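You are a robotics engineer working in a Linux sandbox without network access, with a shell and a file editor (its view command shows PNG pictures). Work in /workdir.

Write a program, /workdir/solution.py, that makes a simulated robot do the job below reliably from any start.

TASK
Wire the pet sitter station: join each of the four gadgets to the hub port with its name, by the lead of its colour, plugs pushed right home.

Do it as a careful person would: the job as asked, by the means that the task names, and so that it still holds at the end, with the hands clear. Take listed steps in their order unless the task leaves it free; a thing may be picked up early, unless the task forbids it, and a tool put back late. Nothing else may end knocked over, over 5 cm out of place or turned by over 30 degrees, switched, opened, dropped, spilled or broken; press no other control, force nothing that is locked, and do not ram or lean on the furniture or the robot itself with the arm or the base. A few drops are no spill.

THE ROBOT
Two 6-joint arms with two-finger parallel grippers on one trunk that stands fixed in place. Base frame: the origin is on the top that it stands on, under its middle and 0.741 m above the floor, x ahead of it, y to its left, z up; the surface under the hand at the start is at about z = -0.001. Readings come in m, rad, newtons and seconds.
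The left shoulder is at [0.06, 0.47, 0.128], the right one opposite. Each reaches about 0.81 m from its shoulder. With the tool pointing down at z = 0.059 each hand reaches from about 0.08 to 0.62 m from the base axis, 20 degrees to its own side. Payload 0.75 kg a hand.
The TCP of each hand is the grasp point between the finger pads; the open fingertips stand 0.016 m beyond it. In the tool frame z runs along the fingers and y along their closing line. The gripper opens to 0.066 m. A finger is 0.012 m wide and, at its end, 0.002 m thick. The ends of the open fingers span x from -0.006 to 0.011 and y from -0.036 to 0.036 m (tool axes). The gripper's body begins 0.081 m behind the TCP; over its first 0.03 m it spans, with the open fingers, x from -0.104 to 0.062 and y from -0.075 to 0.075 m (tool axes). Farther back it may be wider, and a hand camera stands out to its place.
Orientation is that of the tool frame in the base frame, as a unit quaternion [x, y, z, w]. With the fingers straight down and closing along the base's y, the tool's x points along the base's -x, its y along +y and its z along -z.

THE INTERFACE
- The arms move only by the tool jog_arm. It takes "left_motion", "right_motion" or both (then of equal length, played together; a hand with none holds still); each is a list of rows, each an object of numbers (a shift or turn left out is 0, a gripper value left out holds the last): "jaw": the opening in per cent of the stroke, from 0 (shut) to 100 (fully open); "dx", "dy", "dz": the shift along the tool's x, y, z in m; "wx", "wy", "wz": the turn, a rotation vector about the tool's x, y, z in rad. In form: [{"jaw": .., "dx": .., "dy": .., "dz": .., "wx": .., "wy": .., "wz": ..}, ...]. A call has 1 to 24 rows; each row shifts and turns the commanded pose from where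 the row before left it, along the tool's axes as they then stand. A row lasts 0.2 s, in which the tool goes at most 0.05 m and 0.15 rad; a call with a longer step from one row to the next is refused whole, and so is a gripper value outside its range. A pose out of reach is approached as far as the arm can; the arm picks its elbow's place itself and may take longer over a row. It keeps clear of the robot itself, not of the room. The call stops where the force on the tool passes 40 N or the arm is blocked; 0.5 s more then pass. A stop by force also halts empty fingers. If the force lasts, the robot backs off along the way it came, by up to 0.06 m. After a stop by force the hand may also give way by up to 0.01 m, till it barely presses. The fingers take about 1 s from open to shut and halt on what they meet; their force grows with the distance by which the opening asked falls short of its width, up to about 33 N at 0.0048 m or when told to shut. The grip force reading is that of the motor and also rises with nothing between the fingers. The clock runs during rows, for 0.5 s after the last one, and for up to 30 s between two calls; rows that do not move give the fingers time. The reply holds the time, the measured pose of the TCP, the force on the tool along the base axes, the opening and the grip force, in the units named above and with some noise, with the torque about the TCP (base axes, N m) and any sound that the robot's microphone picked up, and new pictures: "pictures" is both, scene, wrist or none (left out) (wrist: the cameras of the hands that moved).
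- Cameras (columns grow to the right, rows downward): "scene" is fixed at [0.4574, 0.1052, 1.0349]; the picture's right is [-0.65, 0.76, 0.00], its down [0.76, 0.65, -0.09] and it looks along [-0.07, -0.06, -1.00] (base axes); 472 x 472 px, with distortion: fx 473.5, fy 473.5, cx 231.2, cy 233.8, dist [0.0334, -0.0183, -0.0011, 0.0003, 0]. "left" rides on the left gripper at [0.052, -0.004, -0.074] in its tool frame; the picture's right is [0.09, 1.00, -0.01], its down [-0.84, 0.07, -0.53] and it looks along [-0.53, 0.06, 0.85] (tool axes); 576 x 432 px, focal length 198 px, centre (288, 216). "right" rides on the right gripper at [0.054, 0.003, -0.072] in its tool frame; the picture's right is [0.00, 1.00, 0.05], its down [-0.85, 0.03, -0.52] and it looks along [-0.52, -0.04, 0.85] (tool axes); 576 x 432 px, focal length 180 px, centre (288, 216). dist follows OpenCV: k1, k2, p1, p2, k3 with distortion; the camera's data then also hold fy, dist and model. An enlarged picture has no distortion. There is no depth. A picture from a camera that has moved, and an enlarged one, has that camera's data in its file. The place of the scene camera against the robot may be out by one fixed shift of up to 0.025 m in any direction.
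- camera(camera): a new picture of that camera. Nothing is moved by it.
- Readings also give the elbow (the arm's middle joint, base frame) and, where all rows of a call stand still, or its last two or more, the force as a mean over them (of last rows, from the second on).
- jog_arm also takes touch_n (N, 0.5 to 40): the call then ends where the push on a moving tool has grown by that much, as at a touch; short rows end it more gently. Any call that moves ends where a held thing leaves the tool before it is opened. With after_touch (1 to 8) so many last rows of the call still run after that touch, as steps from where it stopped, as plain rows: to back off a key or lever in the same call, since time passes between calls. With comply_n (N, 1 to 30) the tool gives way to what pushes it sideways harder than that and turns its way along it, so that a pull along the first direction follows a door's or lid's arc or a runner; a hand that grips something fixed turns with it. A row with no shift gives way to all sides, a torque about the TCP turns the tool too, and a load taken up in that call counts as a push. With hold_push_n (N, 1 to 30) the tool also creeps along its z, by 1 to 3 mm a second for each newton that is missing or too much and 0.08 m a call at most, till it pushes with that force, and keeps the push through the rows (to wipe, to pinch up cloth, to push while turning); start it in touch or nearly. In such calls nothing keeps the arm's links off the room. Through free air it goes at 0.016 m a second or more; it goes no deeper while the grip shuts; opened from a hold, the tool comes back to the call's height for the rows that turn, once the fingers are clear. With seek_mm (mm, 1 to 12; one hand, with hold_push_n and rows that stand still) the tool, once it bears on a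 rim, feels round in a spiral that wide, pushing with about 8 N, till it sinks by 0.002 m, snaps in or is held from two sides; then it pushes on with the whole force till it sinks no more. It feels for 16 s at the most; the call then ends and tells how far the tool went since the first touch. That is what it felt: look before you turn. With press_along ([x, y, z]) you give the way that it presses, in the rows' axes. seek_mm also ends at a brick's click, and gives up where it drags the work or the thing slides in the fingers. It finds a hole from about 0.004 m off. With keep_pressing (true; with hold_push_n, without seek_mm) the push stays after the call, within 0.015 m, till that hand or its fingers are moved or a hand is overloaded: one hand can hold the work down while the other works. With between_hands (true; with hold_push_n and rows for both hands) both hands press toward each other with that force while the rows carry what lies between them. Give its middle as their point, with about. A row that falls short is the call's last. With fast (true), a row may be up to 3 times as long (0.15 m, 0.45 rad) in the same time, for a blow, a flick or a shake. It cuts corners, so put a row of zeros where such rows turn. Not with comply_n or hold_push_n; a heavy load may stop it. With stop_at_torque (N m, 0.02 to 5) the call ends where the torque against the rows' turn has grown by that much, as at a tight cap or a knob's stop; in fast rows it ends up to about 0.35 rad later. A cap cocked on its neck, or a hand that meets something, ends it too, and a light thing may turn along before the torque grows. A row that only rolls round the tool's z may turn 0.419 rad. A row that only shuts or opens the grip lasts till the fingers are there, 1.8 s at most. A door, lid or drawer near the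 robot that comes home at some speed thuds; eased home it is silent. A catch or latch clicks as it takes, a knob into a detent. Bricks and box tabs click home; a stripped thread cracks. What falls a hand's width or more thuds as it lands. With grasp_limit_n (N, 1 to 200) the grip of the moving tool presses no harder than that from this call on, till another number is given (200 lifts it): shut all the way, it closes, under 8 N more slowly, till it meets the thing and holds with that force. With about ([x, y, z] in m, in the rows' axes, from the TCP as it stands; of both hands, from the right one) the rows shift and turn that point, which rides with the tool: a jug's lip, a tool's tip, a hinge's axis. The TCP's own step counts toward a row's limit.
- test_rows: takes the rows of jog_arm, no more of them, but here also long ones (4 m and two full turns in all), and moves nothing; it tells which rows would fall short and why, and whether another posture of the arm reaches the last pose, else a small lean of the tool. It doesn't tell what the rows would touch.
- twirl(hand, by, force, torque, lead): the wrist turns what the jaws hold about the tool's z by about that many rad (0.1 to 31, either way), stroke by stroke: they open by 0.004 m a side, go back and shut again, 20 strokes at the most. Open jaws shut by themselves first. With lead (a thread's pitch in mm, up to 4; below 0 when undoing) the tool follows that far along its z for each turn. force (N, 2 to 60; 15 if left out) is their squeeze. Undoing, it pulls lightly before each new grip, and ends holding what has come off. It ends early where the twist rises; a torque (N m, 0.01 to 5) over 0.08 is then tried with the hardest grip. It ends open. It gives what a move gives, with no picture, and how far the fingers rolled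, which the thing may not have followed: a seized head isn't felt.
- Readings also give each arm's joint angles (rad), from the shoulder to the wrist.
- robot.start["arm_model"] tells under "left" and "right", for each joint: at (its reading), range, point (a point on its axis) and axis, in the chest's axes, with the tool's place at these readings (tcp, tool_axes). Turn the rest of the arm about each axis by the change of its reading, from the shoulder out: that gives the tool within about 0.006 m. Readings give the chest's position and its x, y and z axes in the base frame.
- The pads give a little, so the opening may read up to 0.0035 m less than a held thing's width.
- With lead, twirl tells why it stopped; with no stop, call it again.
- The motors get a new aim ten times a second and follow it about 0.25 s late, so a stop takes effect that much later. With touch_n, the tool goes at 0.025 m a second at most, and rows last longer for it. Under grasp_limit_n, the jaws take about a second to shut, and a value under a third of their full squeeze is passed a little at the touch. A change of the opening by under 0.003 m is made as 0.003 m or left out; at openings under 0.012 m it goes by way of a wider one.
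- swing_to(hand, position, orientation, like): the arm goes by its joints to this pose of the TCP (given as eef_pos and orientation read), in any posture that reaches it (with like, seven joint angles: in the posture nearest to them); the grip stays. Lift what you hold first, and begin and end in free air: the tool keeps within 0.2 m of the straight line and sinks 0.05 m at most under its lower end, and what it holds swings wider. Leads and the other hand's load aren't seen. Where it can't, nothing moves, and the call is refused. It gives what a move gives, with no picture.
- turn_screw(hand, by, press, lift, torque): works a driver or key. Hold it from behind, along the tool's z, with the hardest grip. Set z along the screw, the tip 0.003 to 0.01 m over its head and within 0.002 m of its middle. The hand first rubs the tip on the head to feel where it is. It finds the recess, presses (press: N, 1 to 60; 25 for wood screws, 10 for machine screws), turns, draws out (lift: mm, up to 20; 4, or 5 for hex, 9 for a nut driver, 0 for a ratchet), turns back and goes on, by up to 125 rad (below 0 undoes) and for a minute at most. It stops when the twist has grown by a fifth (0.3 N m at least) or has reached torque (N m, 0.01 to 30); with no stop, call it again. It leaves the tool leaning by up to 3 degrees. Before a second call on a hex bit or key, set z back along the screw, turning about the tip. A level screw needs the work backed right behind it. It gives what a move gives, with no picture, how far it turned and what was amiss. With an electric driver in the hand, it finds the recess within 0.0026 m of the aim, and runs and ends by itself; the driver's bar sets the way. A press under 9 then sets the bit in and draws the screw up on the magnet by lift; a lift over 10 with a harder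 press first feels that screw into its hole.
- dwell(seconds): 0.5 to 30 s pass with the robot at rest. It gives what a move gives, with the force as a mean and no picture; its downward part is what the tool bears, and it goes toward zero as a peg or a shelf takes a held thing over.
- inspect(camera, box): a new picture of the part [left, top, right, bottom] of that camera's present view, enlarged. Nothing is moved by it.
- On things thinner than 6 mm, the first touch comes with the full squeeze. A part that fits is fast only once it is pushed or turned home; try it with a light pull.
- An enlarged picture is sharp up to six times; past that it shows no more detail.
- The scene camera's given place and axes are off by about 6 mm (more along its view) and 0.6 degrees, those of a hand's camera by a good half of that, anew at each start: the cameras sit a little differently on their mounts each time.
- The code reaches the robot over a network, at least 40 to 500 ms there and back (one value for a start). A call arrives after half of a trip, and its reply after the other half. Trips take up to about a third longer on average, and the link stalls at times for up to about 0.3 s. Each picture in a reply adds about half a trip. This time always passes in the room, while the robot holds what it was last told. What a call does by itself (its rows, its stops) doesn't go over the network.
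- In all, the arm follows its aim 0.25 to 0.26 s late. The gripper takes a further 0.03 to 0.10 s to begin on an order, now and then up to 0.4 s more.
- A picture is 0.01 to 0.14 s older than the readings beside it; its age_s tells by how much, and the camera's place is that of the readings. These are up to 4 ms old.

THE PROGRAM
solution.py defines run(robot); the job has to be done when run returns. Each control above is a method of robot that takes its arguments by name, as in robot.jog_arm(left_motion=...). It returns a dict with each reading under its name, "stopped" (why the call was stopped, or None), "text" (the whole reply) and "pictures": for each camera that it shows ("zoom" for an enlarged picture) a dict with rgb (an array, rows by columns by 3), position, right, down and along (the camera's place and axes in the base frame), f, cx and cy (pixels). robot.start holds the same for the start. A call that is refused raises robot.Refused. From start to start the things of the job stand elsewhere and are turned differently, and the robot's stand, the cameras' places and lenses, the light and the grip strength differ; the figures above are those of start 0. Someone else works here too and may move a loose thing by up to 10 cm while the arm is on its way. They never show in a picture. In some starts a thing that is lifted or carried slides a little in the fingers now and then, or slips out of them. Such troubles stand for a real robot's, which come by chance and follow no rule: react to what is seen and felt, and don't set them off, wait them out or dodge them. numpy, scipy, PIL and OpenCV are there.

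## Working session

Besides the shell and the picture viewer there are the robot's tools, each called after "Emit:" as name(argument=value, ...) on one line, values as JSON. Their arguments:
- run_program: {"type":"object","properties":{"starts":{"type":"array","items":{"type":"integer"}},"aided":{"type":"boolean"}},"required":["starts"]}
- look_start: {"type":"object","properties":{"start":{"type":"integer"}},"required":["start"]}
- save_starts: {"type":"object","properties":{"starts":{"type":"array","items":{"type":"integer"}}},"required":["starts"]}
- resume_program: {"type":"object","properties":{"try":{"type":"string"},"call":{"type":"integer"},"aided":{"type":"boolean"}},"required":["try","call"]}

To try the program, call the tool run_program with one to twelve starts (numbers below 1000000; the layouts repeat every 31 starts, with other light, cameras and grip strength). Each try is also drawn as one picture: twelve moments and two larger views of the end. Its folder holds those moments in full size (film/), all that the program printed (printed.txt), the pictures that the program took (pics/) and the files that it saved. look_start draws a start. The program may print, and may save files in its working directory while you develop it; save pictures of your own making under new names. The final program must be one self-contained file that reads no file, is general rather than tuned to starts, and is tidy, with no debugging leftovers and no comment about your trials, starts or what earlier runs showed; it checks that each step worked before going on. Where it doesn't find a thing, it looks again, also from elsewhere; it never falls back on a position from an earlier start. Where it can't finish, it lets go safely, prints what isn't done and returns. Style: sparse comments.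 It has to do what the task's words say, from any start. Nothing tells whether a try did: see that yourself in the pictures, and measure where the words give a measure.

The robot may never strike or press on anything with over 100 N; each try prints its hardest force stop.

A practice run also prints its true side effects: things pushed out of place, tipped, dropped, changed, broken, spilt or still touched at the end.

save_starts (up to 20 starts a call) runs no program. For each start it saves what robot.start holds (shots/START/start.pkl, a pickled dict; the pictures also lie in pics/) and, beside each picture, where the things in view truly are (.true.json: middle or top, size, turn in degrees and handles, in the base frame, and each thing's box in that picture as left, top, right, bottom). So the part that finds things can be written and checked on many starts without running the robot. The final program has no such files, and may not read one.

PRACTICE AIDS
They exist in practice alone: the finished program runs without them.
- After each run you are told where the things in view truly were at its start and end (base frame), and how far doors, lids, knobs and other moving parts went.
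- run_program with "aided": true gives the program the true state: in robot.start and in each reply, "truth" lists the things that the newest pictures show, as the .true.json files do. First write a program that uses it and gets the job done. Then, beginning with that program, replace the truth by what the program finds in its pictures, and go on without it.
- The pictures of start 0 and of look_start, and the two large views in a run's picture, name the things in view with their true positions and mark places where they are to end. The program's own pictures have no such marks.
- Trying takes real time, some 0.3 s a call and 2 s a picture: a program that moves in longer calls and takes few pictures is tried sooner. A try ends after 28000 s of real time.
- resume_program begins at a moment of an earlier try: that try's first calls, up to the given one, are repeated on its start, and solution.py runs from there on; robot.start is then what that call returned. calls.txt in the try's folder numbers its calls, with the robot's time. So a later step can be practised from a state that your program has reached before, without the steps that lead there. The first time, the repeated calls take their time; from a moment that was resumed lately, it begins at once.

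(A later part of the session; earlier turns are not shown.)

```bash
cd /workdir && cat > a43.py <<'EOF'
import numpy as np
D = {
200: ((.264,.047,93), [(.32,-.014),(.325,-.106),(.319,.072),(.31,.302),(.329,-.201),(.319,.028),(.317,.116),(.313,.204)]),
219: ((.373,.003,94), [(.437,-.057),(.445,-.148),(.431,.028),(.41,.255),(.455,-.241),(.433,-.015),(.427,.071),(.419,.159)]),
225: ((.401,.072,98), [(.47,.012),(.487,-.083),(.456,.102),(.414,.339),(.506,-.181),(.463,.056),(.448,.147),(.431,.238)]),
228: ((.357,.076,95), [(.423,.019),(.43,-.075),(.417,.107),(.398,.34),(.439,-.171),(.42,.062),(.414,.15),(.406,.241)]),
232: ((.39,.033,92), [(.456,-.034),(.458,-.132),(.455,.059),(.448,.303),(.463,-.232),(.455,.012),(.454,.103),(.451,.199)]),
236: ((.43,.026,94), [(.492,-.037),(.498,-.133),(.49,.053),(.474,.291),(.505,-.231),(.49,.007),(.487,.098),(.48,.19)]),
240: ((.409,-.003,83), [(.46,-.076),(.449,-.17),(.474,.011),(.504,.244),(.436,-.266),(.466,-.033),(.479,.054),(.491,.146)]),
244: ((.411,.009,101), [(.48,-.042),(.498,-.132),(.465,.043),(.419,.268),(.518,-.225),(.472,0),(.456,.086),(.438,.173)]),
251: ((.324,.063,93), [(.382,.001),(.388,-.092),(.38,.088),(.367,.321),(.394,-.188),(.381,.044),(.378,.131),(.372,.222)]),
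254: ((.308,.085,95), [(.369,.025),(.378,-.067),(.363,.113),(.341,.345),(.388,-.163),(.366,.068),(.36,.157),(.351,.247)]),
274: ((.277,.031,90), [(.332,-.034),(.33,-.126),(.333,.053),(.335,.283),(.33,-.221),(.332,.009),(.334,.095),(.335,.186)]),
309: ((.301,.049,82), [(.348,-.027),(.336,-.125),(.364,.065),(.396,.308),(.323,-.225),(.355,.018),(.369,.11),(.382,.204)]),
}
Y = np.array([-69,-168,23,270,-270,-23,69,165.])
X = (42-np.array([14,14,10,10,13,13,9,9.]))/2
for s,(st,P) in D.items():
    z = np.array([complex(*p) for p in P])*1000
    m = X+1j*Y
    A = np.c_[m, np.ones(8)]
    (a,b),*_ = np.linalg.lstsq(A,z,rcond=None)
    r = (z-(a*m+b))/(a/abs(a))
    mid = a*(-44.7)+b
    print(s,'scale %.3f yaw %.1f (start %d)'%(abs(a),np.degrees(np.angle(a))+90,st[2]),'depth resid',np.round(r.real,1),'max lateral %.1f'%abs(r.imag).max(),'station moved %.0f mm'%abs(mid-complex(*st[:2])*1000))
EOF
python a43.py; ls runs/030_start219/film; cmp solution.py runs/030_start219/solution.py && echo same
```

```text
200 scale 0.933 yaw 92.4 (start 93) depth resid [-0.5  0.6  0.2  0.9  0.1 -0.2 -0.4 -0.7] max lateral 1.2 station moved 1 mm
219 scale 0.923 yaw 95.3 (start 94) depth resid [ 0.1 -0.4  0.2  0.3  0.5 -0.4 -0.3 -0.1] max lateral 0.6 station moved 4 mm
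225 scale 0.979 yaw 100.2 (start 98) depth resid [-0.2 -0.3  0.1  0.8  0.5  0.3 -0.3 -0.9] max lateral 1.3 station moved 3 mm
228 scale 0.950 yaw 94.8 (start 95) depth resid [ 0.4 -0.5 -0.2  0.3  0.1  0.5 -0.1 -0.5] max lateral 0.7 station moved 6 mm
232 scale 0.992 yaw 91.7 (start 92) depth resid [ 0.2 -0.8 -0.   0.4  0.7  0.1 -0.2 -0.3] max lateral 1.0 station moved 6 mm
236 scale 0.970 yaw 93.5 (start 94) depth resid [-0.4 -0.4  1.2 -0.   0.1 -0.2  0.5 -0.8] max lateral 1.0 station moved 2 mm
240 scale 0.954 yaw 82.6 (start 83) depth resid [-0.3  0.8  0.5  0.4 -0.3 -0.3 -0.5 -0.4] max lateral 0.9 station moved 4 mm
244 scale 0.932 yaw 101.5 (start 101) depth resid [ 0.  -0.3  0.4  0.3  0.2  0.1 -0.3 -0.5] max lateral 1.1 station moved 3 mm
251 scale 0.944 yaw 93.2 (start 93) depth resid [-0.7  0.1  0.3  0.4  0.2  0.2  0.2 -0.7] max lateral 0.5 station moved 0 mm
254 scale 0.946 yaw 95.4 (start 95) depth resid [-0.5 -0.2 -0.1 -0.2  0.3  0.1  0.6  0.1] max lateral 1.3 station moved 1 mm
274 scale 0.934 yaw 89.6 (start 90) depth resid [ 1.  -0.4 -0.5 -0.1 -0.2  0.2 -0.2  0.1] max lateral 0.8 station moved 1 mm
309 scale 0.997 yaw 82.4 (start 82) depth resid [-0.8  0.3  0.9  0.4  0.2 -0.3 -0.6 -0.2] max lateral 1.1 station moved 1 mm
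00_0s.png
01_41s.png
02_100s.png
03_152s.png
04_215s.png
05_338s.png
06_473s.png
07_727s.png
08_854s.png
09_1002s.png
10_1241s.png
11_1413s.png
same
```

```bash
cd /workdir && sed -n 620,1020p solution.py
```

```text
                camera, station, scale = state(y)
                return np.concatenate([((view.pixels(camera @ station, points * scale) - uv) * normals).sum(1)
                                       for view, points, uv, normals in edges]) / (0.35 * reach)

            x = solve(residual, 0.3 * np.concatenate(weights), x)
        if np.concatenate(hits).mean() < least:
            return False
        camera, station, self.scale = state(x)
        self.camera, self.station = last @ inv(camera), last @ station
        return True

    def calibrate(self):
        """The board's size is fixed, so how large it looks gives the camera's distance and the station's size."""
        T, ratios = inv(self.camera) @ self.station, np.arange(0.9, 1.1, 0.002)
        scores = np.zeros(len(ratios))
        for view in self.views:
            image = view.logarithm()
            for k, ratio in enumerate(ratios):
                rim = (rounded(*BOARD_SIZE, 12) + (120, 0)) * ratio + (SOLIDS[0][0] * self.scale, 0)
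                points, normals = view.trace(T, [loft(2, (0, rim)) * MM], 4)
                uv = view.pixels(T, points)
                inside = (abs(uv - view.size / 2) < view.size / 2 - 6).all(1) & (points[:, 0] > 0)
                contrast = norm(sample(image, uv - 2 * normals) - sample(image, uv + 2 * normals), axis=1)
                scores[k] += np.sqrt(contrast[inside]).sum()
        ratio = ratios[np.convolve(scores, np.bartlett(9), 'same').argmax()]
        middle = self.camera[:3, 3] + (self.station[:3, 3] - self.camera[:3, 3]) / ratio
        self.camera = shift(z=self.station[2, 3] - middle[2]) @ self.camera
        self.station[:2, 3] = middle[:2]
        self.home, self.scale, self.calibrated = self.station, self.scale / ratio, True

    def survey(self):
        """Find the station, the loose plugs and the cables, and check the plugs that are in."""
        for afresh, least in ((self.station is None, 0.8), (True, 0.62)):
            if afresh:
                self.find_station()
            self.views = [self.tile(ys) for ys in self.TILES + self.middle]
            if self.fit_station(least):
                break
        else:
            raise Setback('the station does not show clearly')
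        if not self.calibrated:
            self.calibrate()
        for view in self.views:
            view.pose = self.camera
        self.filled = {index for index in self.tried if self.shows_plug(index) > (0.2 if index in self.seated else 0.5)}
        self.filled |= self.proven
        self.seated &= self.filled
        hues = self.colour_maps(self.views)
        for colour in COLOURS:
            self.loose[colour] = []
            self.find_plugs(self.views, hues[colour], colour)
        self.find_cables(hues)

    def find_cables(self, hues):
        coloured = (hues['red'] + hues['green'] + hues['blue'] > 0.5).astype(np.float32)
        # The shaded edges of the other leads and the shadows of their plugs look black too.
        shade = cv2.dilate(coloured, np.ones((9, 9))) + 0.55 * around_blobs(coloured, 7, 35)
        for colour, hue in hues.items():
            rows, columns = np.nonzero((hue > (0.15 + shade if colour == 'black' else 0.55))[::2, ::2])
            self.cables[colour] = np.c_[self.XS[2 * rows], self.YS[2 * columns] + self.middle]

    def missing(self, colours=COLOURS):
        """How many plugs are neither in nor found."""
        return sum(2 - len(self.loose[colour]) - sum(PORTS[i][0] == colour for i in self.filled) for colour in colours)

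    def best_view(self, views, point):
        """The view that shows a point nearest its middle, and the station's pose in it."""
        return min(((view, inv(view.pose) @ self.station) for view in views),
                   key=lambda pair: abs(pair[0].pixels(pair[1], point) - pair[0].size / 2).max())

    def shows_plug(self, index):
        """From 0 to 1, how surely both halves of a plug show in this port, right home or part way in."""
        port, colour = self.port(index), PORTS[index][0]
        view, T = self.best_view(self.views, port[:3, 3])
        body = box(range(4, 37, 3), (-4, 0, 4), (0,))
        board = box(range(40, 200, 10), range(-60, 60, 10), (-PORT_Z,))
        body, board = [sample(view.rgb, view.pixels(T @ port, points * MM)) for points in (body, board)]
        hues = lead_colours(body, np.median(board, axis=0))
        # Where another lead covers the place, it is in doubt.
        sure = np.maximum(hues[colour], 0.4 * (hues['red'] + hues['green'] + hues['blue'])).reshape(-1, 3)
        return max(sure[out:out + 8].reshape(2, -1).mean(1).min() for out in range(4))

    def colour_maps(self, views):
        total, weight, ys = 0, 1e-6, self.YS + self.middle
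        for view in views:
            T = inv(view.pose) @ self.station
            hidden = view.cover(T, station_parts(self.scale), 3)
            for index in self.filled:
                hidden |= view.cover(T @ self.port(index), plug_parts(PORTS[index][0], self.scale), 3)
            central = np.outer(*[np.bartlett(n) ** 2 for n in hidden.shape]).astype(np.float32)
            share = plan_view(view, T, central * view.free * (1 - hidden), self.XS, ys, 0.007)[..., None]
            total, weight = total + share * plan_view(view, T, view.rgb, self.XS, ys, 0.007), weight + share
        rgb, seen = total / weight, weight[..., 0] > 1e-4
        ground = np.median(rgb[110:300, 120:-120][seen[110:300, 120:-120]], axis=0)
        rgb[~seen] = ground
        return {colour: cv2.morphologyEx(hue, cv2.MORPH_TOPHAT, np.ones((41, 41)))
                for colour, hue in lead_colours(rgb, ground).items()}

    def template(self, colour, yaw, sight):
        """Weights, 2 mm apart, that answer to a plug in the colour map when it is seen along this line."""
        def drawn(parts, grow):
            mask = np.zeros((106, 106), np.uint8)
            for part in parts:
                points = apply(turn('z', yaw) @ shift(-0.015), part)
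                flat = (points[:, :2] - points[:, 2:] * sight[:2] / sight[2]) / MM + 52.5
                cv2.fillConvexPoly(mask, cv2.convexHull(flat[:, ::-1].round().astype(np.int32)), 1)
            return cv2.distanceTransform(1 - mask, cv2.DIST_L2, 3) <= grow

        cable = [[loft(0, (42, section((3,))), (end, section((3,)))) * MM * self.scale] for end in (50, 80)]
        parts = plug_parts(colour, self.scale)[:2]
        inner, outer = drawn(parts + cable[0], 0), drawn(parts, 11) & ~drawn(parts + cable[1], 3)
        return (inner / inner.sum() - outer / outer.sum()).reshape(53, 2, 53, 2).sum((1, 3), np.float32)

    def find_plugs(self, views, hue, colour):
        """Add the missing plugs of this colour, as far as they show, to the loose ones."""
        wanted, ys = self.missing([colour]), self.YS + self.middle
        small, eye = cv2.blur(hue, (3, 3))[::2, ::2], (inv(self.station) @ views[0].pose)[:3, 3]
        yaws, found = np.arange(0, 360, 10) * DEG, []
        scores = np.zeros(yaws.shape + small.shape, np.float32)
        for zone in np.array_split(np.arange(small.shape[1]), 5):
            if wanted and small[:, zone].sum() > 10:
                sight = eye - (0.1, ys[2 * zone].mean(), 0)
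                for k, yaw in enumerate(yaws):
                    scores[k][:, zone] = cv2.filter2D(small, -1, self.template(colour, yaw, sight),
                                                      borderType=cv2.BORDER_CONSTANT)[:, zone]
        # Seen end on, a plug looks alike both ways round; it is likelier to point at the station.
        scores[np.cos(yaws) < -0.2] -= 0.08
        while len(found) < wanted + 2 and scores.max() > 0.42:
            k, row, column = np.unravel_index(scores.argmax(), scores.shape)
            guess = shift(self.XS[2 * row], ys[2 * column], 7 * MM * self.scale) @ turn('z', yaws[k]) @ shift(-0.015)
            view, T = self.best_view(views, guess[:3, 3])
            seen, quality = fit_plug(view, T @ guess, self.scale, colour, spread_of((3, 3, 0), (0, 0, 8)), 4)
            found.append((scores[k, row, column] + quality, inv(T) @ seen))
            scores[:, max(row - 6, 0):row + 7, max(column - 6, 0):column + 7] = 0
        plugs = self.loose[colour]
        for score, plug in sorted(found, key=lambda item: -item[0]):
            middle = apply(plug, (0.015, 0, 0))
            apart = all((abs(apply(inv(other), middle) - (0.018, 0, 0)) > (0.028, 0.011, 1)).any() for other in plugs)
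            if score > 0.98 and apart and self.missing([colour]):
                plugs.append(plug)


# ---------------------------------------------------------------- one arm with its camera

class Hand:
    """Poses are true ones: the readings, set right by what the hand's camera last saw."""
    STROKE = 0.066
    # Aimed farther than this beyond where it is, in m or in rad of its first joint, the arm counts as blocked.
    OVERSHOOT, OVERTURN = 0.074, 0.12
    STIFFNESS = np.array([81, 250, 250, 53, 82, 20])
    FRICTION = np.array([0.005, 0.014, 0.009, 0.005, 0.004, 0.004])
    SAG = np.array([0, -0.019, -0.009, 0, 0, 0])
    LAG = SAG + np.outer((-1, 1), FRICTION)
    PARK = np.array([-0.3, -0.4, 1.7, 0, 1.8, -2.2])

    def __init__(self, robot, name):
        self.robot, self.name, self.side = robot, name, SIDE[name]
        self.note(robot.start)
        self.aim = joints(self.side, self.read)
        self.lag = self.LAG.copy()
        self.lens = View(robot.start['pictures'][name])
        self.given_mount = inv(self.read) @ self.lens.pose
        self.mount = fit_mount(self.lens, self.given_mount, self.opening)
        self.offset, self.tilt = np.zeros(3), np.eye(4)
        self.partner, self.snapped = None, False

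    def note(self, reply):
        self.read = shift(*reply[self.name + '_eef_pos'])
        self.read[:3, :3] = Rotation.from_quat(reply[self.name + '_orientation']).as_matrix()
        self.force = np.array(reply.get(self.name + '_mean force', reply[self.name + '_wrist_force']))
        self.opening = reply[self.name + '_width']

    @property
    def angles(self):
        return joints(self.side, self.read)

    @property
    def pose(self):
        T = self.tilt @ self.read
        T[:3, 3] = self.read[:3, 3] + self.offset
        return T

    def seen_at(self, T):
        self.offset = T[:3, 3] - self.read[:3, 3]
        self.tilt = spin(rotvec(T @ inv(self.read)))

    def reading_for(self, T):
        R = inv(self.tilt) @ T
        R[..., :3, 3] = T[..., :3, 3] - self.offset
        return R

    def angles_for(self, T):
        return joints(self.side, within_reach(self.side, self.reading_for(T)))

    @staticmethod
    def load(q):
        """The shoulder's sag and friction grow with the arm's reach."""
        reach = UPPER_ARM * np.sin(q[1] + BEND) + FOREARM * np.sin(q[1] + q[2])
        return np.array([1, max(2 * reach, 0.3), 1, 1, 1, 1])

    def present_lag(self):
        return np.clip((self.aim - self.angles) / self.load(self.angles), -0.06, 0.04)

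    def play(self, aims, opening=None):
        """Command these joint angles in turn, at least one row for each."""
        rows = []
        for aim in np.clip(aims, LOW, HIGH):
            for count in itertools.count(1):
                path = forward(self.side, np.linspace(self.aim, aim, count + 1))
                steps = inv(path[:-1]) @ path[1:]
                if norm(steps[:, :3, 3], axis=1).max() < 0.04 and norm(rotvec(steps), axis=1).max() < 0.145:
                    break
            for step in np.c_[steps[:, :3, 3], rotvec(steps)].tolist():
                rows.append(dict(zip(('dx', 'dy', 'dz', 'wx', 'wy', 'wz'), step)))
            self.aim = aim
        if opening is not None:
            rows[0]['jaw'] = float(np.clip(100 * opening / self.STROKE, 0, 100))
        for i in range(0, len(rows), 24):
            reply = self.robot.jog_arm(**{self.name + '_motion': rows[i:i + 24]})
            self.note(reply)
            self.partner.note(reply)
            self.snapped |= 'snap' in str(reply.get('heard'))
            if reply['stopped'] or 'out of reach' in reply['text']:
                self.aim, self.partner.aim = self.angles, self.partner.angles
                raise Stopped(f"{self.name} arm stopped: {reply['stopped'] or 'out of reach'}")

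    def follow(self, path, opening=None):
        """Take the joints along a path, each aimed ahead by what its friction holds it back."""
        at, aim, aims = self.angles, self.aim, []
        start, way = at, np.zeros(6, int)
        for q in path:
            moving = abs(q - at) > 0.0005
            way = np.where(moving, q > at, way)
            lag = self.lag[way, range(6)] * self.load(q)
            if not aims:
                aims.append(np.where(moving, at + lag, aim))
            aim, at = np.where(moving, q + lag, aim), np.where(moving, q, at)
            aims.append(aim)
        self.play(aims + [aim] * 2, opening)
        lag = self.present_lag()
        for j in np.flatnonzero((self.angles - start) * (2 * way - 1) > 0.002):
            self.lag[way[j], j] += 0.5 * (lag[j] - self.lag[way[j], j])

    def line(self, start, goal, pace):
        step = inv(start) @ goal
        count = int(max(norm(step[:3, 3]) / pace, norm(rotvec(step)) / 0.12)) + 1
        path = np.array([self.angles_for(blend(start, goal, t)) for t in np.arange(1, count + 1) / count])
        path[::-1, 5] = np.unwrap(path[::-1, 5])
        return path

    def onward(self, goal, pace):
        """A straight line from here that does not roll the wrist the long way round."""
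        path = self.line(self.pose, goal, pace)
        path[:, 5] = np.unwrap(np.r_[self.aim[5], path[:, 5]])[1:]
        return path

    def move(self, goal, pace=0.015):
        self.follow(self.onward(goal, pace))

    def travel(self, goal, height, opening=None):
        """Up to that height, across, and straight down to the goal."""
        def raised(T):
            return shift(z=max(height - T[2, 3], 0)) @ T
        up, down = self.onward(raised(self.pose), 0.02), self.line(raised(goal), goal, 0.018)
        across = np.linspace(up[-1], down[0], int(abs((down[0] - up[-1]) * (22, 15, 15, 8, 8, 8)).max()) + 2)
        self.follow(np.vstack([up, across, down]), opening)

    def park(self):
        if not np.array_equal(self.aim, self.PARK):
            if abs(self.present_lag() - self.SAG).max() > 0.03:
                self.relax()
            self.follow(np.vstack([self.onward(shift(z=max(0.18 - self.pose[2, 3], 0)) @ self.pose, 0.025), self.PARK]))
            T = forward(self.side, self.PARK)
            # Rows are relative; one absolute move keeps the reckoned aim equal to the robot's own.
            with suppress(self.robot.Refused):
                self.note(self.robot.swing_to(hand=self.name, position=T[:3, 3].tolist(),
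                                              orientation=Rotation.from_matrix(T[:3, :3]).as_quat().tolist(),
                                              like=np.insert(self.PARK, 2, 0).tolist()))
                self.aim, self.lag = self.PARK, self.LAG.copy()

    def run_up(self, goal, offset, tolerance):
        """Reach the goal from an offset with every joint sliding, which repeats closely enough to be trimmed."""
        q = self.onward(goal, 1)[-1]
        ahead = joints(self.side, shift(*-np.asarray(offset)) @ forward(self.side, q)) - q
        way = (ahead > 0).astype(int)
        sign = 2 * way - 1
        stroke = sign * np.maximum(abs(ahead) * min(0.03 / abs(ahead[:5]).max(), 1), 0.005).clip(max=0.03)
        for _ in range(4):
            aim = q + self.lag[way, range(6)] * self.load(q)
            back = aim - stroke - 2.4 * sign * self.FRICTION
            self.play([back, back] + [aim - t * stroke for t in (1, 0.6, 0.3, 0.1, 0, 0, 0)])
            self.lag[way, range(6)] = self.present_lag()
            if norm(np.cross(self.pose[:3, 3] - goal[:3, 3], offset)) < tolerance * norm(offset):
                break

    def carry_on(self, offset, rows):
        """Shift the tool without turning any joint back into its play."""
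        lead, share = self.lead_to(self.aim + self.onward(shift(*offset) @ self.pose, 1)[-1] - self.angles)
        aim = self.angles + share * lead
        self.play(list(np.linspace(self.aim, aim, rows + 1)[1:]) + [aim] * 2)

    def relax(self):
        self.play(np.linspace(self.aim, self.angles + self.SAG * self.load(self.angles), 5))

    def jaws(self, opening):
        self.play([self.aim] * 2, opening)

    def strain(self, force):
        """How far the soft joints must be aimed past their places for the tool to exert a force."""
        return jacobian(self.side, self.angles).T @ force / self.STIFFNESS

    def lead_to(self, aim):
        """How far an aim leads the joints, within the first joint's strength, and the share of it that may last."""
        lead = aim - self.angles
        lead[0] = np.clip(lead[0], -self.OVERTURN, self.OVERTURN)
        overshoot = norm(forward(self.side, self.angles + lead)[:3, 3] - self.read[:3, 3])
        return lead, self.OVERSHOOT / max(overshoot, self.OVERSHOOT)

    def look(self, points=None):
        """A picture with the fingers masked; given points, one enlarged around them."""
        if points is None:
            view = View(self.robot.camera(camera=self.name)['pictures'][self.name])
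        else:
            uv = self.lens.pixels(inv(self.pose @ self.mount), points)
            low = np.clip(uv.min(0), 0, self.lens.size - 40)
            high = np.clip(uv.max(0), low + 40, self.lens.size)
            reply = self.robot.inspect(camera=self.name, box=np.r_[low, high].astype(int).tolist())
            view = View(reply['pictures']['zoom'])
        self.read = view.pose @ inv(self.given_mount)
        view.hide(inv(self.mount), finger_parts(self.opening), view.focal / 200 + 1)
        return view


# ---------------------------------------------------------------- what to do next, with which hand and grip

# A plug goes to its port, or first to a spot: out of another lead's way, or to where a hand can take it on.
# Poses are in the station frame; take and leave are small turns of the grip about the plug.
Step = namedtuple('Step', 'port colour plug hand grip take leave spot')
Shove = namedtuple('Shove', 'hand tool direction length')


def grip(pitch, reverse):
    """The tool in the plug's frame. Pitch leans it toward the tip; unless reversed, its camera looks at the tip."""
    pinch = shift(np.interp(pitch, (0, 0.3), (0.022, 0.026)), 0, -0.003)
    return pinch @ turn('y', -pitch) @ turn('x', np.pi) @ turn('z', np.pi * reverse) @ shift(*-FINGERTIP)


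def levelled(plug):
    return shift(*apply(plug, (0.021, 0, 0))) @ turn('z', yaw_of(plug)) @ shift(-0.021)


def ramp(value, free, limit):
    """A cost that grows from 0 at free to 1 at the limit, and on from there."""
    return np.maximum((value - free) / (limit - free), 0) ** 2


def mate_of(index):
    return next(other for other, port in enumerate(PORTS) if port[0] == PORTS[index][0] and other != index)


def spans_others(index):
    return abs(mate_of(index) - index) > 1


def gap_to(points, others):
    """How near each set of others comes to any of the points, seen from above."""
    if not len(points):
        return np.ones(others.shape[:-2])
    return cKDTree(points[:, :2]).query(others[..., :2])[0].min(-1)


def body_of(plugs):
    return apply(plugs, box((-0.003, 0.012, 0.026), (0,), (0,)))


def way(start, end):
    return np.linspace(start, end, 50, axis=-2)


class Planner:
    # The two long leads have to pass each other, so they go first, the black one always on top.
    ORDER = (7, 3, 4, 5, 1, 0, 2, 6)
    PITCH, REVERSE = combinations(np.arange(-36, 37, 4) * DEG, (False, True))
    GRIPS = grip(PITCH, REVERSE)
    ROLL = np.array([0, -10, 10, -18, 18, 0, 0, 0, 0, 0, 0]) * DEG
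    YAW = np.array([0, 0, 0, 0, 0, -10, 10, -20, 20, -30, 30]) * DEG
    LEANS = shift(0.023) @ turn('z', YAW) @ turn('x', ROLL) @ shift(-0.023)
    RELAY = 3.0
    # Where the station can be pushed, and which way. Lengthwise pushes are the hardest, so it is drawn near first.
    SIDES = [[(0, -285, 32, 180), (0, -295, 28, 180)], [(0, 299, 30, 180)],
             [(-76, -318, 9, 90), (-71, 228, 64, 90)], [(-72, 312, 28, -90), (-56, -132, 102, -90)],
             [(-64, -270, 28, 0)], [(-84, 270, 28, 0)]]

    def __init__(self, scene, hands):
        self.scene, self.hands = scene, hands
        self.setbacks, self.relays, self.shoves = [], Counter(), Counter()
        self.plugs, self.queue = {}, []
        self.places, self.place = {}, None

    def failures(self, index):
        return sum(step.port == index for step in self.setbacks)
```

```bash
cd /workdir && sed -n 1020,1400p solution.py
```

```text
        return sum(step.port == index for step in self.setbacks)

    def misgivings(self, hand, index):
        """Cost of each grip for being like one that has failed."""
        return sum(norm(rotvec(inv(step.grip) @ self.GRIPS), axis=1) < 5 * DEG
                   for step in self.setbacks if step.port == index and step.hand is hand)

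    def crowding(self, tools, opening):
        """Cost of how near the hand comes to the station, the board and the plugs that are in."""
        def gap(points):
            points = apply(tools, points).astype(np.float32)
            nearest = station_distance(points, self.scene.scale)
            for index in self.scene.seated:
                beyond = abs(points - self.scene.port(index)[:3, 3] * (0, 1, 0)) - (0.045, 0.008, 0.046)
                nearest = np.minimum(nearest, beyond.max(-1))
            return nearest.min(-1), points[..., 2].min(-1)
        blades, housing = gap(blade_points(opening))[0], np.minimum(*gap(housing_points()))
        return 3 * ramp(blades, 0.008, 0) + 3 * ramp(housing, 0.02, 0.003)

    def effort(self, hand, tools, rolls=(-np.pi, np.pi)):
        """Cost of how near the arm comes to its limits."""
        readings = hand.reading_for(self.scene.station @ tools)
        q = joints(hand.side, readings)
        stretch = norm(to_wrist(hand.side, readings), axis=-1)
        margin = (np.minimum(q - LOW, HIGH - q) * (1, 4, 4, 1, 1, 0.6)).min(-1)
        able = (stretch < STRETCH + 0.004) & (margin > 0.04) & (q[..., 5] > rolls[0]) & (q[..., 5] < rolls[1])
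        return np.where(able, 1.5 * ramp(stretch, 0.575, STRETCH) + 2 * ramp(margin, 0.2, 0.04), np.inf)

    def on_board(self, hand, plugs, moved=np.eye(4)):
        """For plugs lying there, the cost of each grip and the lean that goes with it."""
        if len(plugs) > 200:
            halves = [self.on_board(hand, half, moved) for half in np.array_split(plugs, 2)]
            return [np.concatenate(pair) for pair in zip(*halves)]
        leans = slice(None if len(plugs) == 1 else 7)
        tools = plugs[:, None, None] @ (self.LEANS[leans, None] @ self.GRIPS)
        rolls = np.where(self.REVERSE, -2, -np.pi), np.where(self.REVERSE, np.pi, 0.2)
        cost = self.effort(hand, moved @ tools, rolls)
        cost += (ramp(abs(self.ROLL), 0, 8 * DEG) + ramp(abs(self.YAW), 0, 12 * DEG))[leans, None]
        cost += ramp(abs(self.PITCH + 4 * DEG), 0, 35 * DEG) + 0.5 * self.REVERSE
        cameras = apply(tools[:, 0], [hand.mount[:3, 3]])[:, :, 0] + (0, 0, 0.04)
        sight = station_distance(np.linspace(cameras, plugs[:, None, :3, 3], 8)[:6], self.scene.scale).min(0)
        cost += 4 * np.minimum(ramp(sight, 0.008, -0.004), 1)[:, None]
        if len(plugs) > 1:
            cost[cost > cost.min(1, keepdims=True)] = np.inf
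        able = np.isfinite(cost)
        if able.any():
            batches = np.array_split(tools[able], able.sum() // 500 + 1)
            cost[able] += np.concatenate([self.crowding(batch, 0.034) for batch in batches])
        return cost.min(1), self.LEANS[cost.argmin(1)]

    def at_port(self, hand, index, moved=np.eye(4)):
        """The same for pushing a plug into this port. Only a round tip allows much of a lean."""
        colour = PORTS[index][0]
        rolls = np.linspace(-1, 1, 13) * (30 if len(TIP[colour]) == 1 else 4) * DEG
        home = self.scene.port(index) @ turn('x', rolls)[:, None] @ self.GRIPS[~self.REVERSE]
        cost = self.effort(hand, moved @ shift((TIP_LENGTH[colour] + 12) * MM) @ home, (-np.pi, 0.2))
        cost += self.effort(hand, moved @ home) + self.crowding(home, 0.022) + ramp(abs(rolls), 0, rolls[-1])[:, None]
        # The cable's weight tips a plug in the fingers, so the next more upright pose has to be possible too.
        cost[:, 1:] = 0.6 * cost[:, 1:] + 0.4 * np.minimum(cost[:, :-1], cost[:, 1:] + 8)
        # Past the middle, this hand leaves the other no good place to hold the station.
        cost += 5 * ((hand.side > 0) == (index > 2))
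        return np.where(self.REVERSE, np.inf, cost.min(0).repeat(2)), turn('x', rolls[cost.argmin(0)].repeat(2))

    def plan_places(self):
        """Choose where the station stands for each port, so that an arm reaches it well and it is seldom moved."""
        xs, ys = np.array([(0, 0)] + [(-0.03, y) for y in np.arange(-8, 9) * 0.015]).T
        moves = 2 * (xs != xs[:, None]) + 1.5 * (ys != ys[:, None]) + 15 * abs(ys - ys[:, None])
        total, paths = 0.8 * moves[0], [[]] * len(xs)
        for rank, index in enumerate(self.ORDER):
            if rank:
                origins = (total + moves).argmin(1)
                total, paths = (total + moves).min(1), [paths[k] for k in origins]
            y = self.scene.port(index)[1, 3]
            total = total + 3 * abs(y + ys - self.plugs.get(index, shift(y=y))[1, 3]) + 100 * abs(ys) * (rank == 0)
            for k, moved in enumerate(shift(xs, ys)):
                total[k] += min(30, *[(self.at_port(hand, index, moved)[0] + 0.3 * np.minimum(
                    self.on_board(hand, shift(0.05, y, 0.007)[None], moved)[0], 15)).min() for hand in self.hands])
            paths = [path + [k] for k, path in enumerate(paths)]
        best = paths[(total + moves[0]).argmin()]
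        self.places = dict(zip(self.ORDER, self.scene.home @ shift(xs[best], ys[best])))
        self.place = self.places[self.ORDER[0]]

    def moved(self, index):
        """How the station will have moved from where it is when this port's turn comes."""
        return inv(self.place) @ self.places[index]

    def litter(self, colour):
        """Points of the other leads."""
        return np.vstack([points for other, points in self.scene.cables.items() if other != colour])

    def assign(self):
        """Give each loose plug its port, and put these ports in order."""
        self.plugs = {}
        for colour in COLOURS:
            ports = [index for index in self.ORDER if PORTS[index][0] == colour and index not in self.scene.filled]
            plugs = list(self.scene.loose[colour])
            if len(plugs) == 1:
                ports.sort(key=lambda index: abs(self.scene.port(index)[1, 3] - plugs[0][1, 3]))
            elif plugs and spans_others(ports[0]):
                ports.sort()
                plugs.sort(key=lambda plug: apply(plug, (0.06, 0, 0))[1])
            else:
                plugs.sort(key=lambda plug: abs(self.scene.port(ports[0])[1, 3] - plug[1, 3]))
            self.plugs.update(zip(ports, plugs))
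        self.queue = sorted(self.plugs, key=lambda index: (self.failures(index) // 4, self.ORDER.index(index)))

    def course(self, index):
        """Where the plug in this port and its half of the cable will lie in the end."""
        port, end = self.scene.port(index), self.scene.port(mate_of(index))
        t = np.linspace(0, 0.5, 30)[:, None]
        for reach in np.arange(0.05, 0.3, 0.005):
            a, b, d, c = [apply(T, (0.042 + x, 0, 0)) for T in (port, end) for x in (0, reach)]
            curve = (1 - t) ** 3 * a + 3 * t * (1 - t) * ((1 - t) * b + t * c) + t ** 3 * d
            if 2 * norm(np.diff(curve, axis=0), axis=1).sum() > CABLE_LENGTH * MM:
                break
        return np.vstack([np.linspace(port[:3, 3], a, 8), curve])

    def in_the_way(self, plugs, index, earlier):
        """From 0 up, how far plugs bound for index would be covered or shut in by the lead in the earlier port."""
        body = body_of(plugs)
        courses = apply(np.stack([self.moved(earlier), self.moved(index)]), self.course(earlier))
        looped = self.ORDER.index(mate_of(earlier)) < self.ORDER.index(index)
        risks = [ramp(gap_to(courses[1, :16], body), 0.042, 0.025)
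                 + looped * ramp(gap_to(np.vstack(courses), body), 0.03, 0.012)]
        if spans_others(index) and spans_others(earlier):
            side, limits = np.sign(index - earlier), list(courses[:, 0, 1])
            if mate_of(index) == self.ORDER[0] != earlier:
                limits += [(side * body_of(plug)[:, 1]).max() * side for plug in self.scene.loose[PORTS[earlier][0]]]
            elif mate_of(index) != self.ORDER[0] == earlier:
                # Leave room for the first lead's other plug, which will wait between.
                limits = [limits[0] + 0.105 * side]
            risks += [ramp((side * (body[..., 1] - limit)).min(-1), 0.045, 0.028) for limit in limits]
        return np.minimum(risks, 1).sum(0)

    def trouble(self, plugs, index):
        """Cost of leaving plugs there till their turn comes."""
        return sum((self.RELAY if rank else 15) * self.in_the_way(plugs, index, earlier)
                   for rank, earlier in enumerate(self.queue[:self.queue.index(index)])) + np.zeros(len(plugs))

    def spots(self, plug, index):
        """Places to lay a plug down on its way to the port, with the cost of going and of staying there."""
        colour, mate, goal = PORTS[index][0], mate_of(index), (self.moved(index) @ self.scene.port(index))[1, 3]
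        ys = np.arange(-0.396, 0.4, 0.012) + self.scene.middle
        ys = ys[abs(ys - (plug[1, 3] + goal) / 2) < abs(plug[1, 3] - goal) / 2 + 0.21]
        x, y, yaw = combinations((0.03, 0.042, 0.055, 0.07, 0.09, 0.11, 0.13), ys, np.arange(-80, 81, 20) * DEG)
        spots = shift(x, y, 7 * MM * self.scene.scale) @ turn('z', yaw)
        body, here = body_of(spots), body_of(plug)[2]
        cost = 3 * (np.hypot(x - plug[0, 3], y - plug[1, 3]) + 1.1 * np.hypot(x - 0.05, y - goal))
        cost += ramp(x, 0.045, 0.025) + 4 * ramp(gap_to(self.litter(colour), body), 0.03, 0.012)
        sooner = {PORTS[earlier][0] for earlier in self.queue[:self.queue.index(index)]}
        for other in set(COLOURS) - {colour}:
            crossed = gap_to(self.scene.cables[other], way(here, body[:, 2])[:, 3:]) < 0.005
            cost += crossed * (0.5 if other not in sooner or colour == 'black' else 25 if other == 'black' else 4)
        anchor = np.array([0.2, here[1], 0])
        if mate in self.scene.filled:
            anchor[1] = self.scene.port(mate)[1, 3]
        else:
            for other, lying in self.plugs.items():
                if other != index:
                    cost += 4 * np.minimum(ramp(gap_to(body_of(lying), way(body[:, 2], anchor)), 0.035, 0.015), 1)
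        beside = body_of(self.plugs.get(mate, self.scene.port(mate)))[2, 1]
        apart = (body[:, 2, 1] - beside) * np.sign(here[1] - beside)
        cost += 3 * ramp(np.hypot(x, apart), 0.27, 0.33) + 4 * ramp(abs(apart), 0.045, 0.025)
        cost += (20 if spans_others(index) else 6) * (apart < 0.028)
        if spans_others(index) and colour in sooner:
            cost += 3 * ramp(np.hypot(x, y - (self.moved(mate) @ self.scene.port(mate))[1, 3]), 0.25, 0.31)
        bend = abs(yaw - np.arctan2(anchor[1] - y, anchor[0] - x))
        cost += bend ** 2 + 2 * ramp(bend, 45 * DEG, 80 * DEG)
        trouble = self.trouble(spots, index)
        best = np.union1d(cost.argsort()[:800], (cost + trouble).argsort()[:400])
        return spots[best], cost[best], trouble[best]

    def relays_for(self, plug, index):
        """Spots for a plug, each hand's costs and leans there, and the cost of the rest of the way by each spot."""
        spots, cost, trouble = self.spots(plug, index)
        tables = {hand: self.on_board(hand, spots) for hand in self.hands}
        finish = {hand: self.at_port(hand, index, self.moved(index))[0] + trouble[:, None] for hand in self.hands}
        rest = np.full((len(spots), 1), np.inf)
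        for _ in range(3):
            onward = [table + np.minimum(finish[hand], (table + rest).min(0)) for hand, (table, _) in tables.items()]
            rest = (self.RELAY + cost + np.min(onward, (0, 2)))[:, None]
        return spots, tables, rest

    def route(self, index):
        """The first step on the cheapest way to bring a plug into its port."""
        colour, plug = PORTS[index][0], self.plugs[index]
        takes = {hand: [part[0] for part in self.on_board(hand, plug[None])] for hand in self.hands}
        ports = {hand: self.at_port(hand, index, self.moved(index)) for hand in self.hands}

        def step(hand, g, leave, spot=None):
            return Step(index, colour, plug, hand, self.GRIPS[g], takes[hand][1][g], leave, spot)

        options = [(np.inf, None)]
        for hand in self.hands:
            takes[hand][0] += self.misgivings(hand, index)
            total = takes[hand][0] + ports[hand][0] + self.trouble(plug[None], index)
            g = total.argmin()
            options.append((total[g], step(hand, g, ports[hand][1][g])))
        floor = min(takes[hand][0].min() for hand in self.hands) + min(ports[hand][0].min() for hand in self.hands)
        reluctance = 2 * max(self.relays[index] - 1, 0)
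        if min(cost for cost, _ in options) > floor + self.RELAY + reluctance:
            spots, tables, rest = self.relays_for(plug, index)
            for hand, (table, leans) in tables.items():
                total = takes[hand][0] + table + rest + reluctance
                s, g = np.unravel_index(total.argmin(), total.shape)
                options.append((total[s, g], step(hand, g, leans[s, g], spots[s])))
        return min(options, key=lambda option: option[0])[1]

    def resting_place(self, step, plug):
        """The step that lays the held plug down where it can be taken up again well."""
        if step.port not in self.queue:
            self.queue.insert(0, step.port)
        spots, tables, rest = self.relays_for(plug, step.port)
        table, leans = tables[step.hand]
        g = abs(self.GRIPS - step.grip).sum((1, 2)).argmin()
        distance = norm((spots - plug)[:, :2, 3], axis=1)
        s = (np.minimum(rest[:, 0], 100) + np.minimum(table[:, g], 1000) + 5 * distance).argmin()
        return step._replace(spot=spots[s], leave=leans[s, g])

    def reseat(self, index):
        """The step that takes hold of a plug which is in its port, but not known to be home."""
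        options = []
        for hand in self.hands:
            cost, leans = self.at_port(hand, index)
            cost = cost + self.misgivings(hand, index) + ramp(abs(self.PITCH + 4 * DEG), 0, 35 * DEG)
            g = cost.argmin()
            options.append((cost[g], Step(index, PORTS[index][0], shift(0.003) @ self.scene.port(index), hand,
                                          self.GRIPS[g], leans[g], leans[g], None)))
        return min(options, key=lambda option: option[0])[1]

    def make_room(self):
        """A step that takes a plug out of the way of the next lead, if one has to go and can."""
        for index in self.queue[1:]:
            if self.in_the_way(self.plugs[index], index, self.queue[0]) > 0.5 and self.relays[index] < 5:
                step = self.route(index)
                if step and step.spot is not None:
                    return step
        return None

    def next_task(self):
        """A step with a plug or a shove of the station; None if neither helps."""
        self.assign()
        if not self.places:
            self.plan_places()
        for index in self.scene.filled - self.scene.seated:
            if self.failures(index) < 6:
                return self.shove() or self.reseat(index)
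        for _ in self.plugs:
            task = self.shove() or self.make_room()
            if not task:
                self.place = self.places[self.queue[0]]
                task = self.shove() or self.route(self.queue[0])
            if isinstance(task, Step) and task.spot is not None:
                self.relays[task.port] += 1
            if task:
                return task
            self.queue.append(self.queue.pop(0))
        return self.tidy_up()

    def tidy_up(self):
        self.place = self.scene.home
        return self.shove()

    def clear_height(self, start, goal):
        """The least height of the TCP at which a plug can be carried from one tool pose to the other."""
        low, high = sorted((start[1, 3], goal[1, 3]))
        over_leads = any(low - 0.015 < self.scene.port(index)[1, 3] < high + 0.015 for index in self.scene.filled)
        tools = np.array([blend(start, goal, t) for t in np.linspace(0, 1, 25)])
        for height in np.arange(0.095 if over_leads else 0.055, 0.17, 0.015):
            tools[:, 2, 3] = height
            if self.crowding(tools, 0.02).max() < 0.5:
                break
        return height

    def way_in(self, plug, colour, grasp):
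        """Where along the plug, how wide open and how much less deep the fingers come down, clear of other leads."""
        half = WIDTH[colour] * MM * self.scene.scale / 2
        own, foreign = [apply(inv(plug), np.c_[points, np.zeros(len(points))])
                        for points in (self.scene.cables[colour], self.litter(colour))]
        eye = (inv(self.scene.station @ plug) @ self.scene.camera)[:3, 3]
        smear, options = 0.005 + 0.007 * abs(eye[1] / eye[2]), []
        for along in np.array([0, -10, -20, -32, 16, 26]) * MM:
            body = half if along <= 0 else 0.004
            x, y, _ = np.vstack([foreign, own[abs(own[:, 1]) > body + smear]]).T
            crowding = self.crowding(plug @ shift([0, along]) @ grasp, 0.03).max() + 0.5 * (along > 0)
            for gap in (0.009, 0.006, 0.004):
                count = np.sum((abs(x - 0.023 - along) < 0.008) & (abs(y) < body + gap + 0.005))
                cost = 0.2 * min(count, 20) + 30 * abs(along) + 100 * (0.009 - gap) + crowding
                options.append((cost, along, 2 * (body + gap)))
        _, along, across = min(options)
        askew = np.arcsin(abs(grasp[0, 1]))
        alongside = (abs(foreign[:, :2] - (0.023, 0)) < (0.011, half + 0.005)).all(1).sum() > 5
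        return along, across / np.cos(askew) + 0.008 * np.tan(askew), 0.003 * alongside

    def hold(self, hand, pusher, index):
        """Where this hand's shut fingers press the station down while its partner, at pusher, pushes a plug in."""
        tops = [(-32, -168, 116), (-38, 270, 118)] + [(-32, y, 70) for y in range(-70, 71, 20)]
        k, lean, bearing, roll = combinations(range(len(tops)), np.arange(15, 56, 10) * DEG,
                                              hand.side * np.array([30, 60, 90]) * DEG, np.arange(12) * 30 * DEG)
        points = np.array(tops)[k] * MM * self.scene.scale
        tools = shift(*points.T) @ turn('z', bearing) @ turn('y', np.pi - lean) @ turn('z', roll) @ shift(*-FINGERTIP)
        cost = self.effort(hand, tools) + self.crowding(shift(z=0.009) @ tools, 0) + ramp(lean, 0, 45 * DEG)
        cost += 3 * ramp(norm(to_wrist(hand.side, self.scene.station @ tools), axis=1), 0.54, STRETCH)
        shape = np.vstack([blade_points(0.03), housing_points()])
        ways = np.array([(0, hand.side * np.cos(a), np.sin(a)) for a in np.arange(-20, 51, 10) * DEG]).T
        swept = apply(np.stack([pusher, shift(z=0.06) @ pusher]), shape).reshape(-1, 3)
        apart = ((swept @ ways).min(0) - (apply(tools, shape) @ ways).max(1)).max(1)
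        cost += 4 * ramp(apart, 0.05, 0.015) + 15 * abs(points[:, 1] - self.scene.port(index)[1, 3])
        return tools[cost.argmin()]

    def shove(self):
        """The next push that brings the station toward its place, if it needs one."""
        stage = len(self.scene.seated)
        lean, aslant, roll = np.radians(combinations((13, 25, 35, 45), range(-40, 41, 20), range(0, 360, 30)))
        for sides in self.SIDES:
            options = []
            for side in sides:
                touch = shift(*np.array(side[:3]) * MM * self.scene.scale) @ turn('z', side[3] * DEG)
                hand, direction = self.hands[int(side[1] < 0)], touch[:3, 0]
                length = min((inv(self.scene.station @ touch) @ self.place @ touch)[0, 3], 0.11)
                taken = any(norm((self.scene.port(index) - touch)[:2, 3]) < 0.02 for index in self.scene.filled)
                if length < 0.012 or taken or self.shoves[side, stage] > 3:
                    continue
                tools = touch @ turn('x', aslant) @ turn('y', np.pi - lean) @ turn('z', roll) @ shift(*-FINGERTIP)
                cost = self.crowding(shift(*-0.012 * direction) @ tools, 0)
                cost += 2 * abs(lean - 25 * DEG) + 3 * abs(aslant) + 2 * abs(np.sin(roll))
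                cost += sum(self.effort(hand, shift(*along * direction) @ tools) for along in (-0.021, length + 0.03))
                lever = abs(apply(inv(self.scene.station @ touch), shoulder(hand.side))[1])
                cost += 3 * ramp(lever, 0.29, 0.335) + 0.5 * self.shoves[side, stage] ** 3 + (side != sides[0])
                if np.isfinite(cost.min()):
                    options.append((cost.min(), side, Shove(hand, tools[cost.argmin()], direction, length)))
            if options:
                _, side, shove = min(options, key=lambda option: option[0])
                self.shoves[side, stage] += 1
                return shove
        return None


# ---------------------------------------------------------------- the job

class Job:
    ROUNDS = 70
    HOLDING_FORCE = 28
    LOOKING_OPENING = 0.036
    ROCKING = np.radians([(0, 0), (-2.5, 0), (-2.5, 1.5), (0, 1.5), (2.5, 0), (2.5, -1.5), (0, -1.5), (-1, 0), (0, 0)])

    def __init__(self, robot):
        self.scene = Scene(robot)
        self.hands = left, right = [Hand(robot, name) for name in SIDE]
        left.partner, right.partner = right, left
        self.planner = Planner(self.scene, self.hands)
        self.held = None
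        self.bearings = {}

    def height(self, z):
        return self.scene.station[2, 3] + z

    def locate(self, hand, view, y, spread, within):
        """Set the hand's pose right by the marks on the station's face."""
        station = self.scene.station
        guess = inv(hand.pose @ hand.mount) @ station
        for index in self.scene.filled:
            plug = guess @ self.scene.port(index)
            if (plug @ shift(0.042))[2, 3] > 0.04:
                view.hide(plug, plug_parts(PORTS[index][0], self.scene.scale), view.focal / 80)
        seen, quality = fit_face(view, guess, self.scene.scale, y, spread, within)
        if quality > 0.65:
            hand.seen_at(station @ inv(seen) @ inv(hand.mount))
        return quality > 0.65

    def take_bearings(self, hand):
        station = self.scene.station
        for y in np.array([0.22, 0.27, 0.16]) * -hand.side:
            hand.travel(station @ shift(0.08, y, 0.08) @ turn('x', np.pi), self.height(0.18), hand.STROKE)
            view = hand.look(apply(station, box((0,), (y - 0.1, y + 0.1), (-0.04, 0.11))))
            if self.locate(hand, view, y, spread_of(12, 3), 35):
                return hand.park()
        raise Setback(f'the {hand.name} camera does not find the ports')

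    def search(self):
        """Look with the hands' cameras for plugs that the scene camera does not show."""
```

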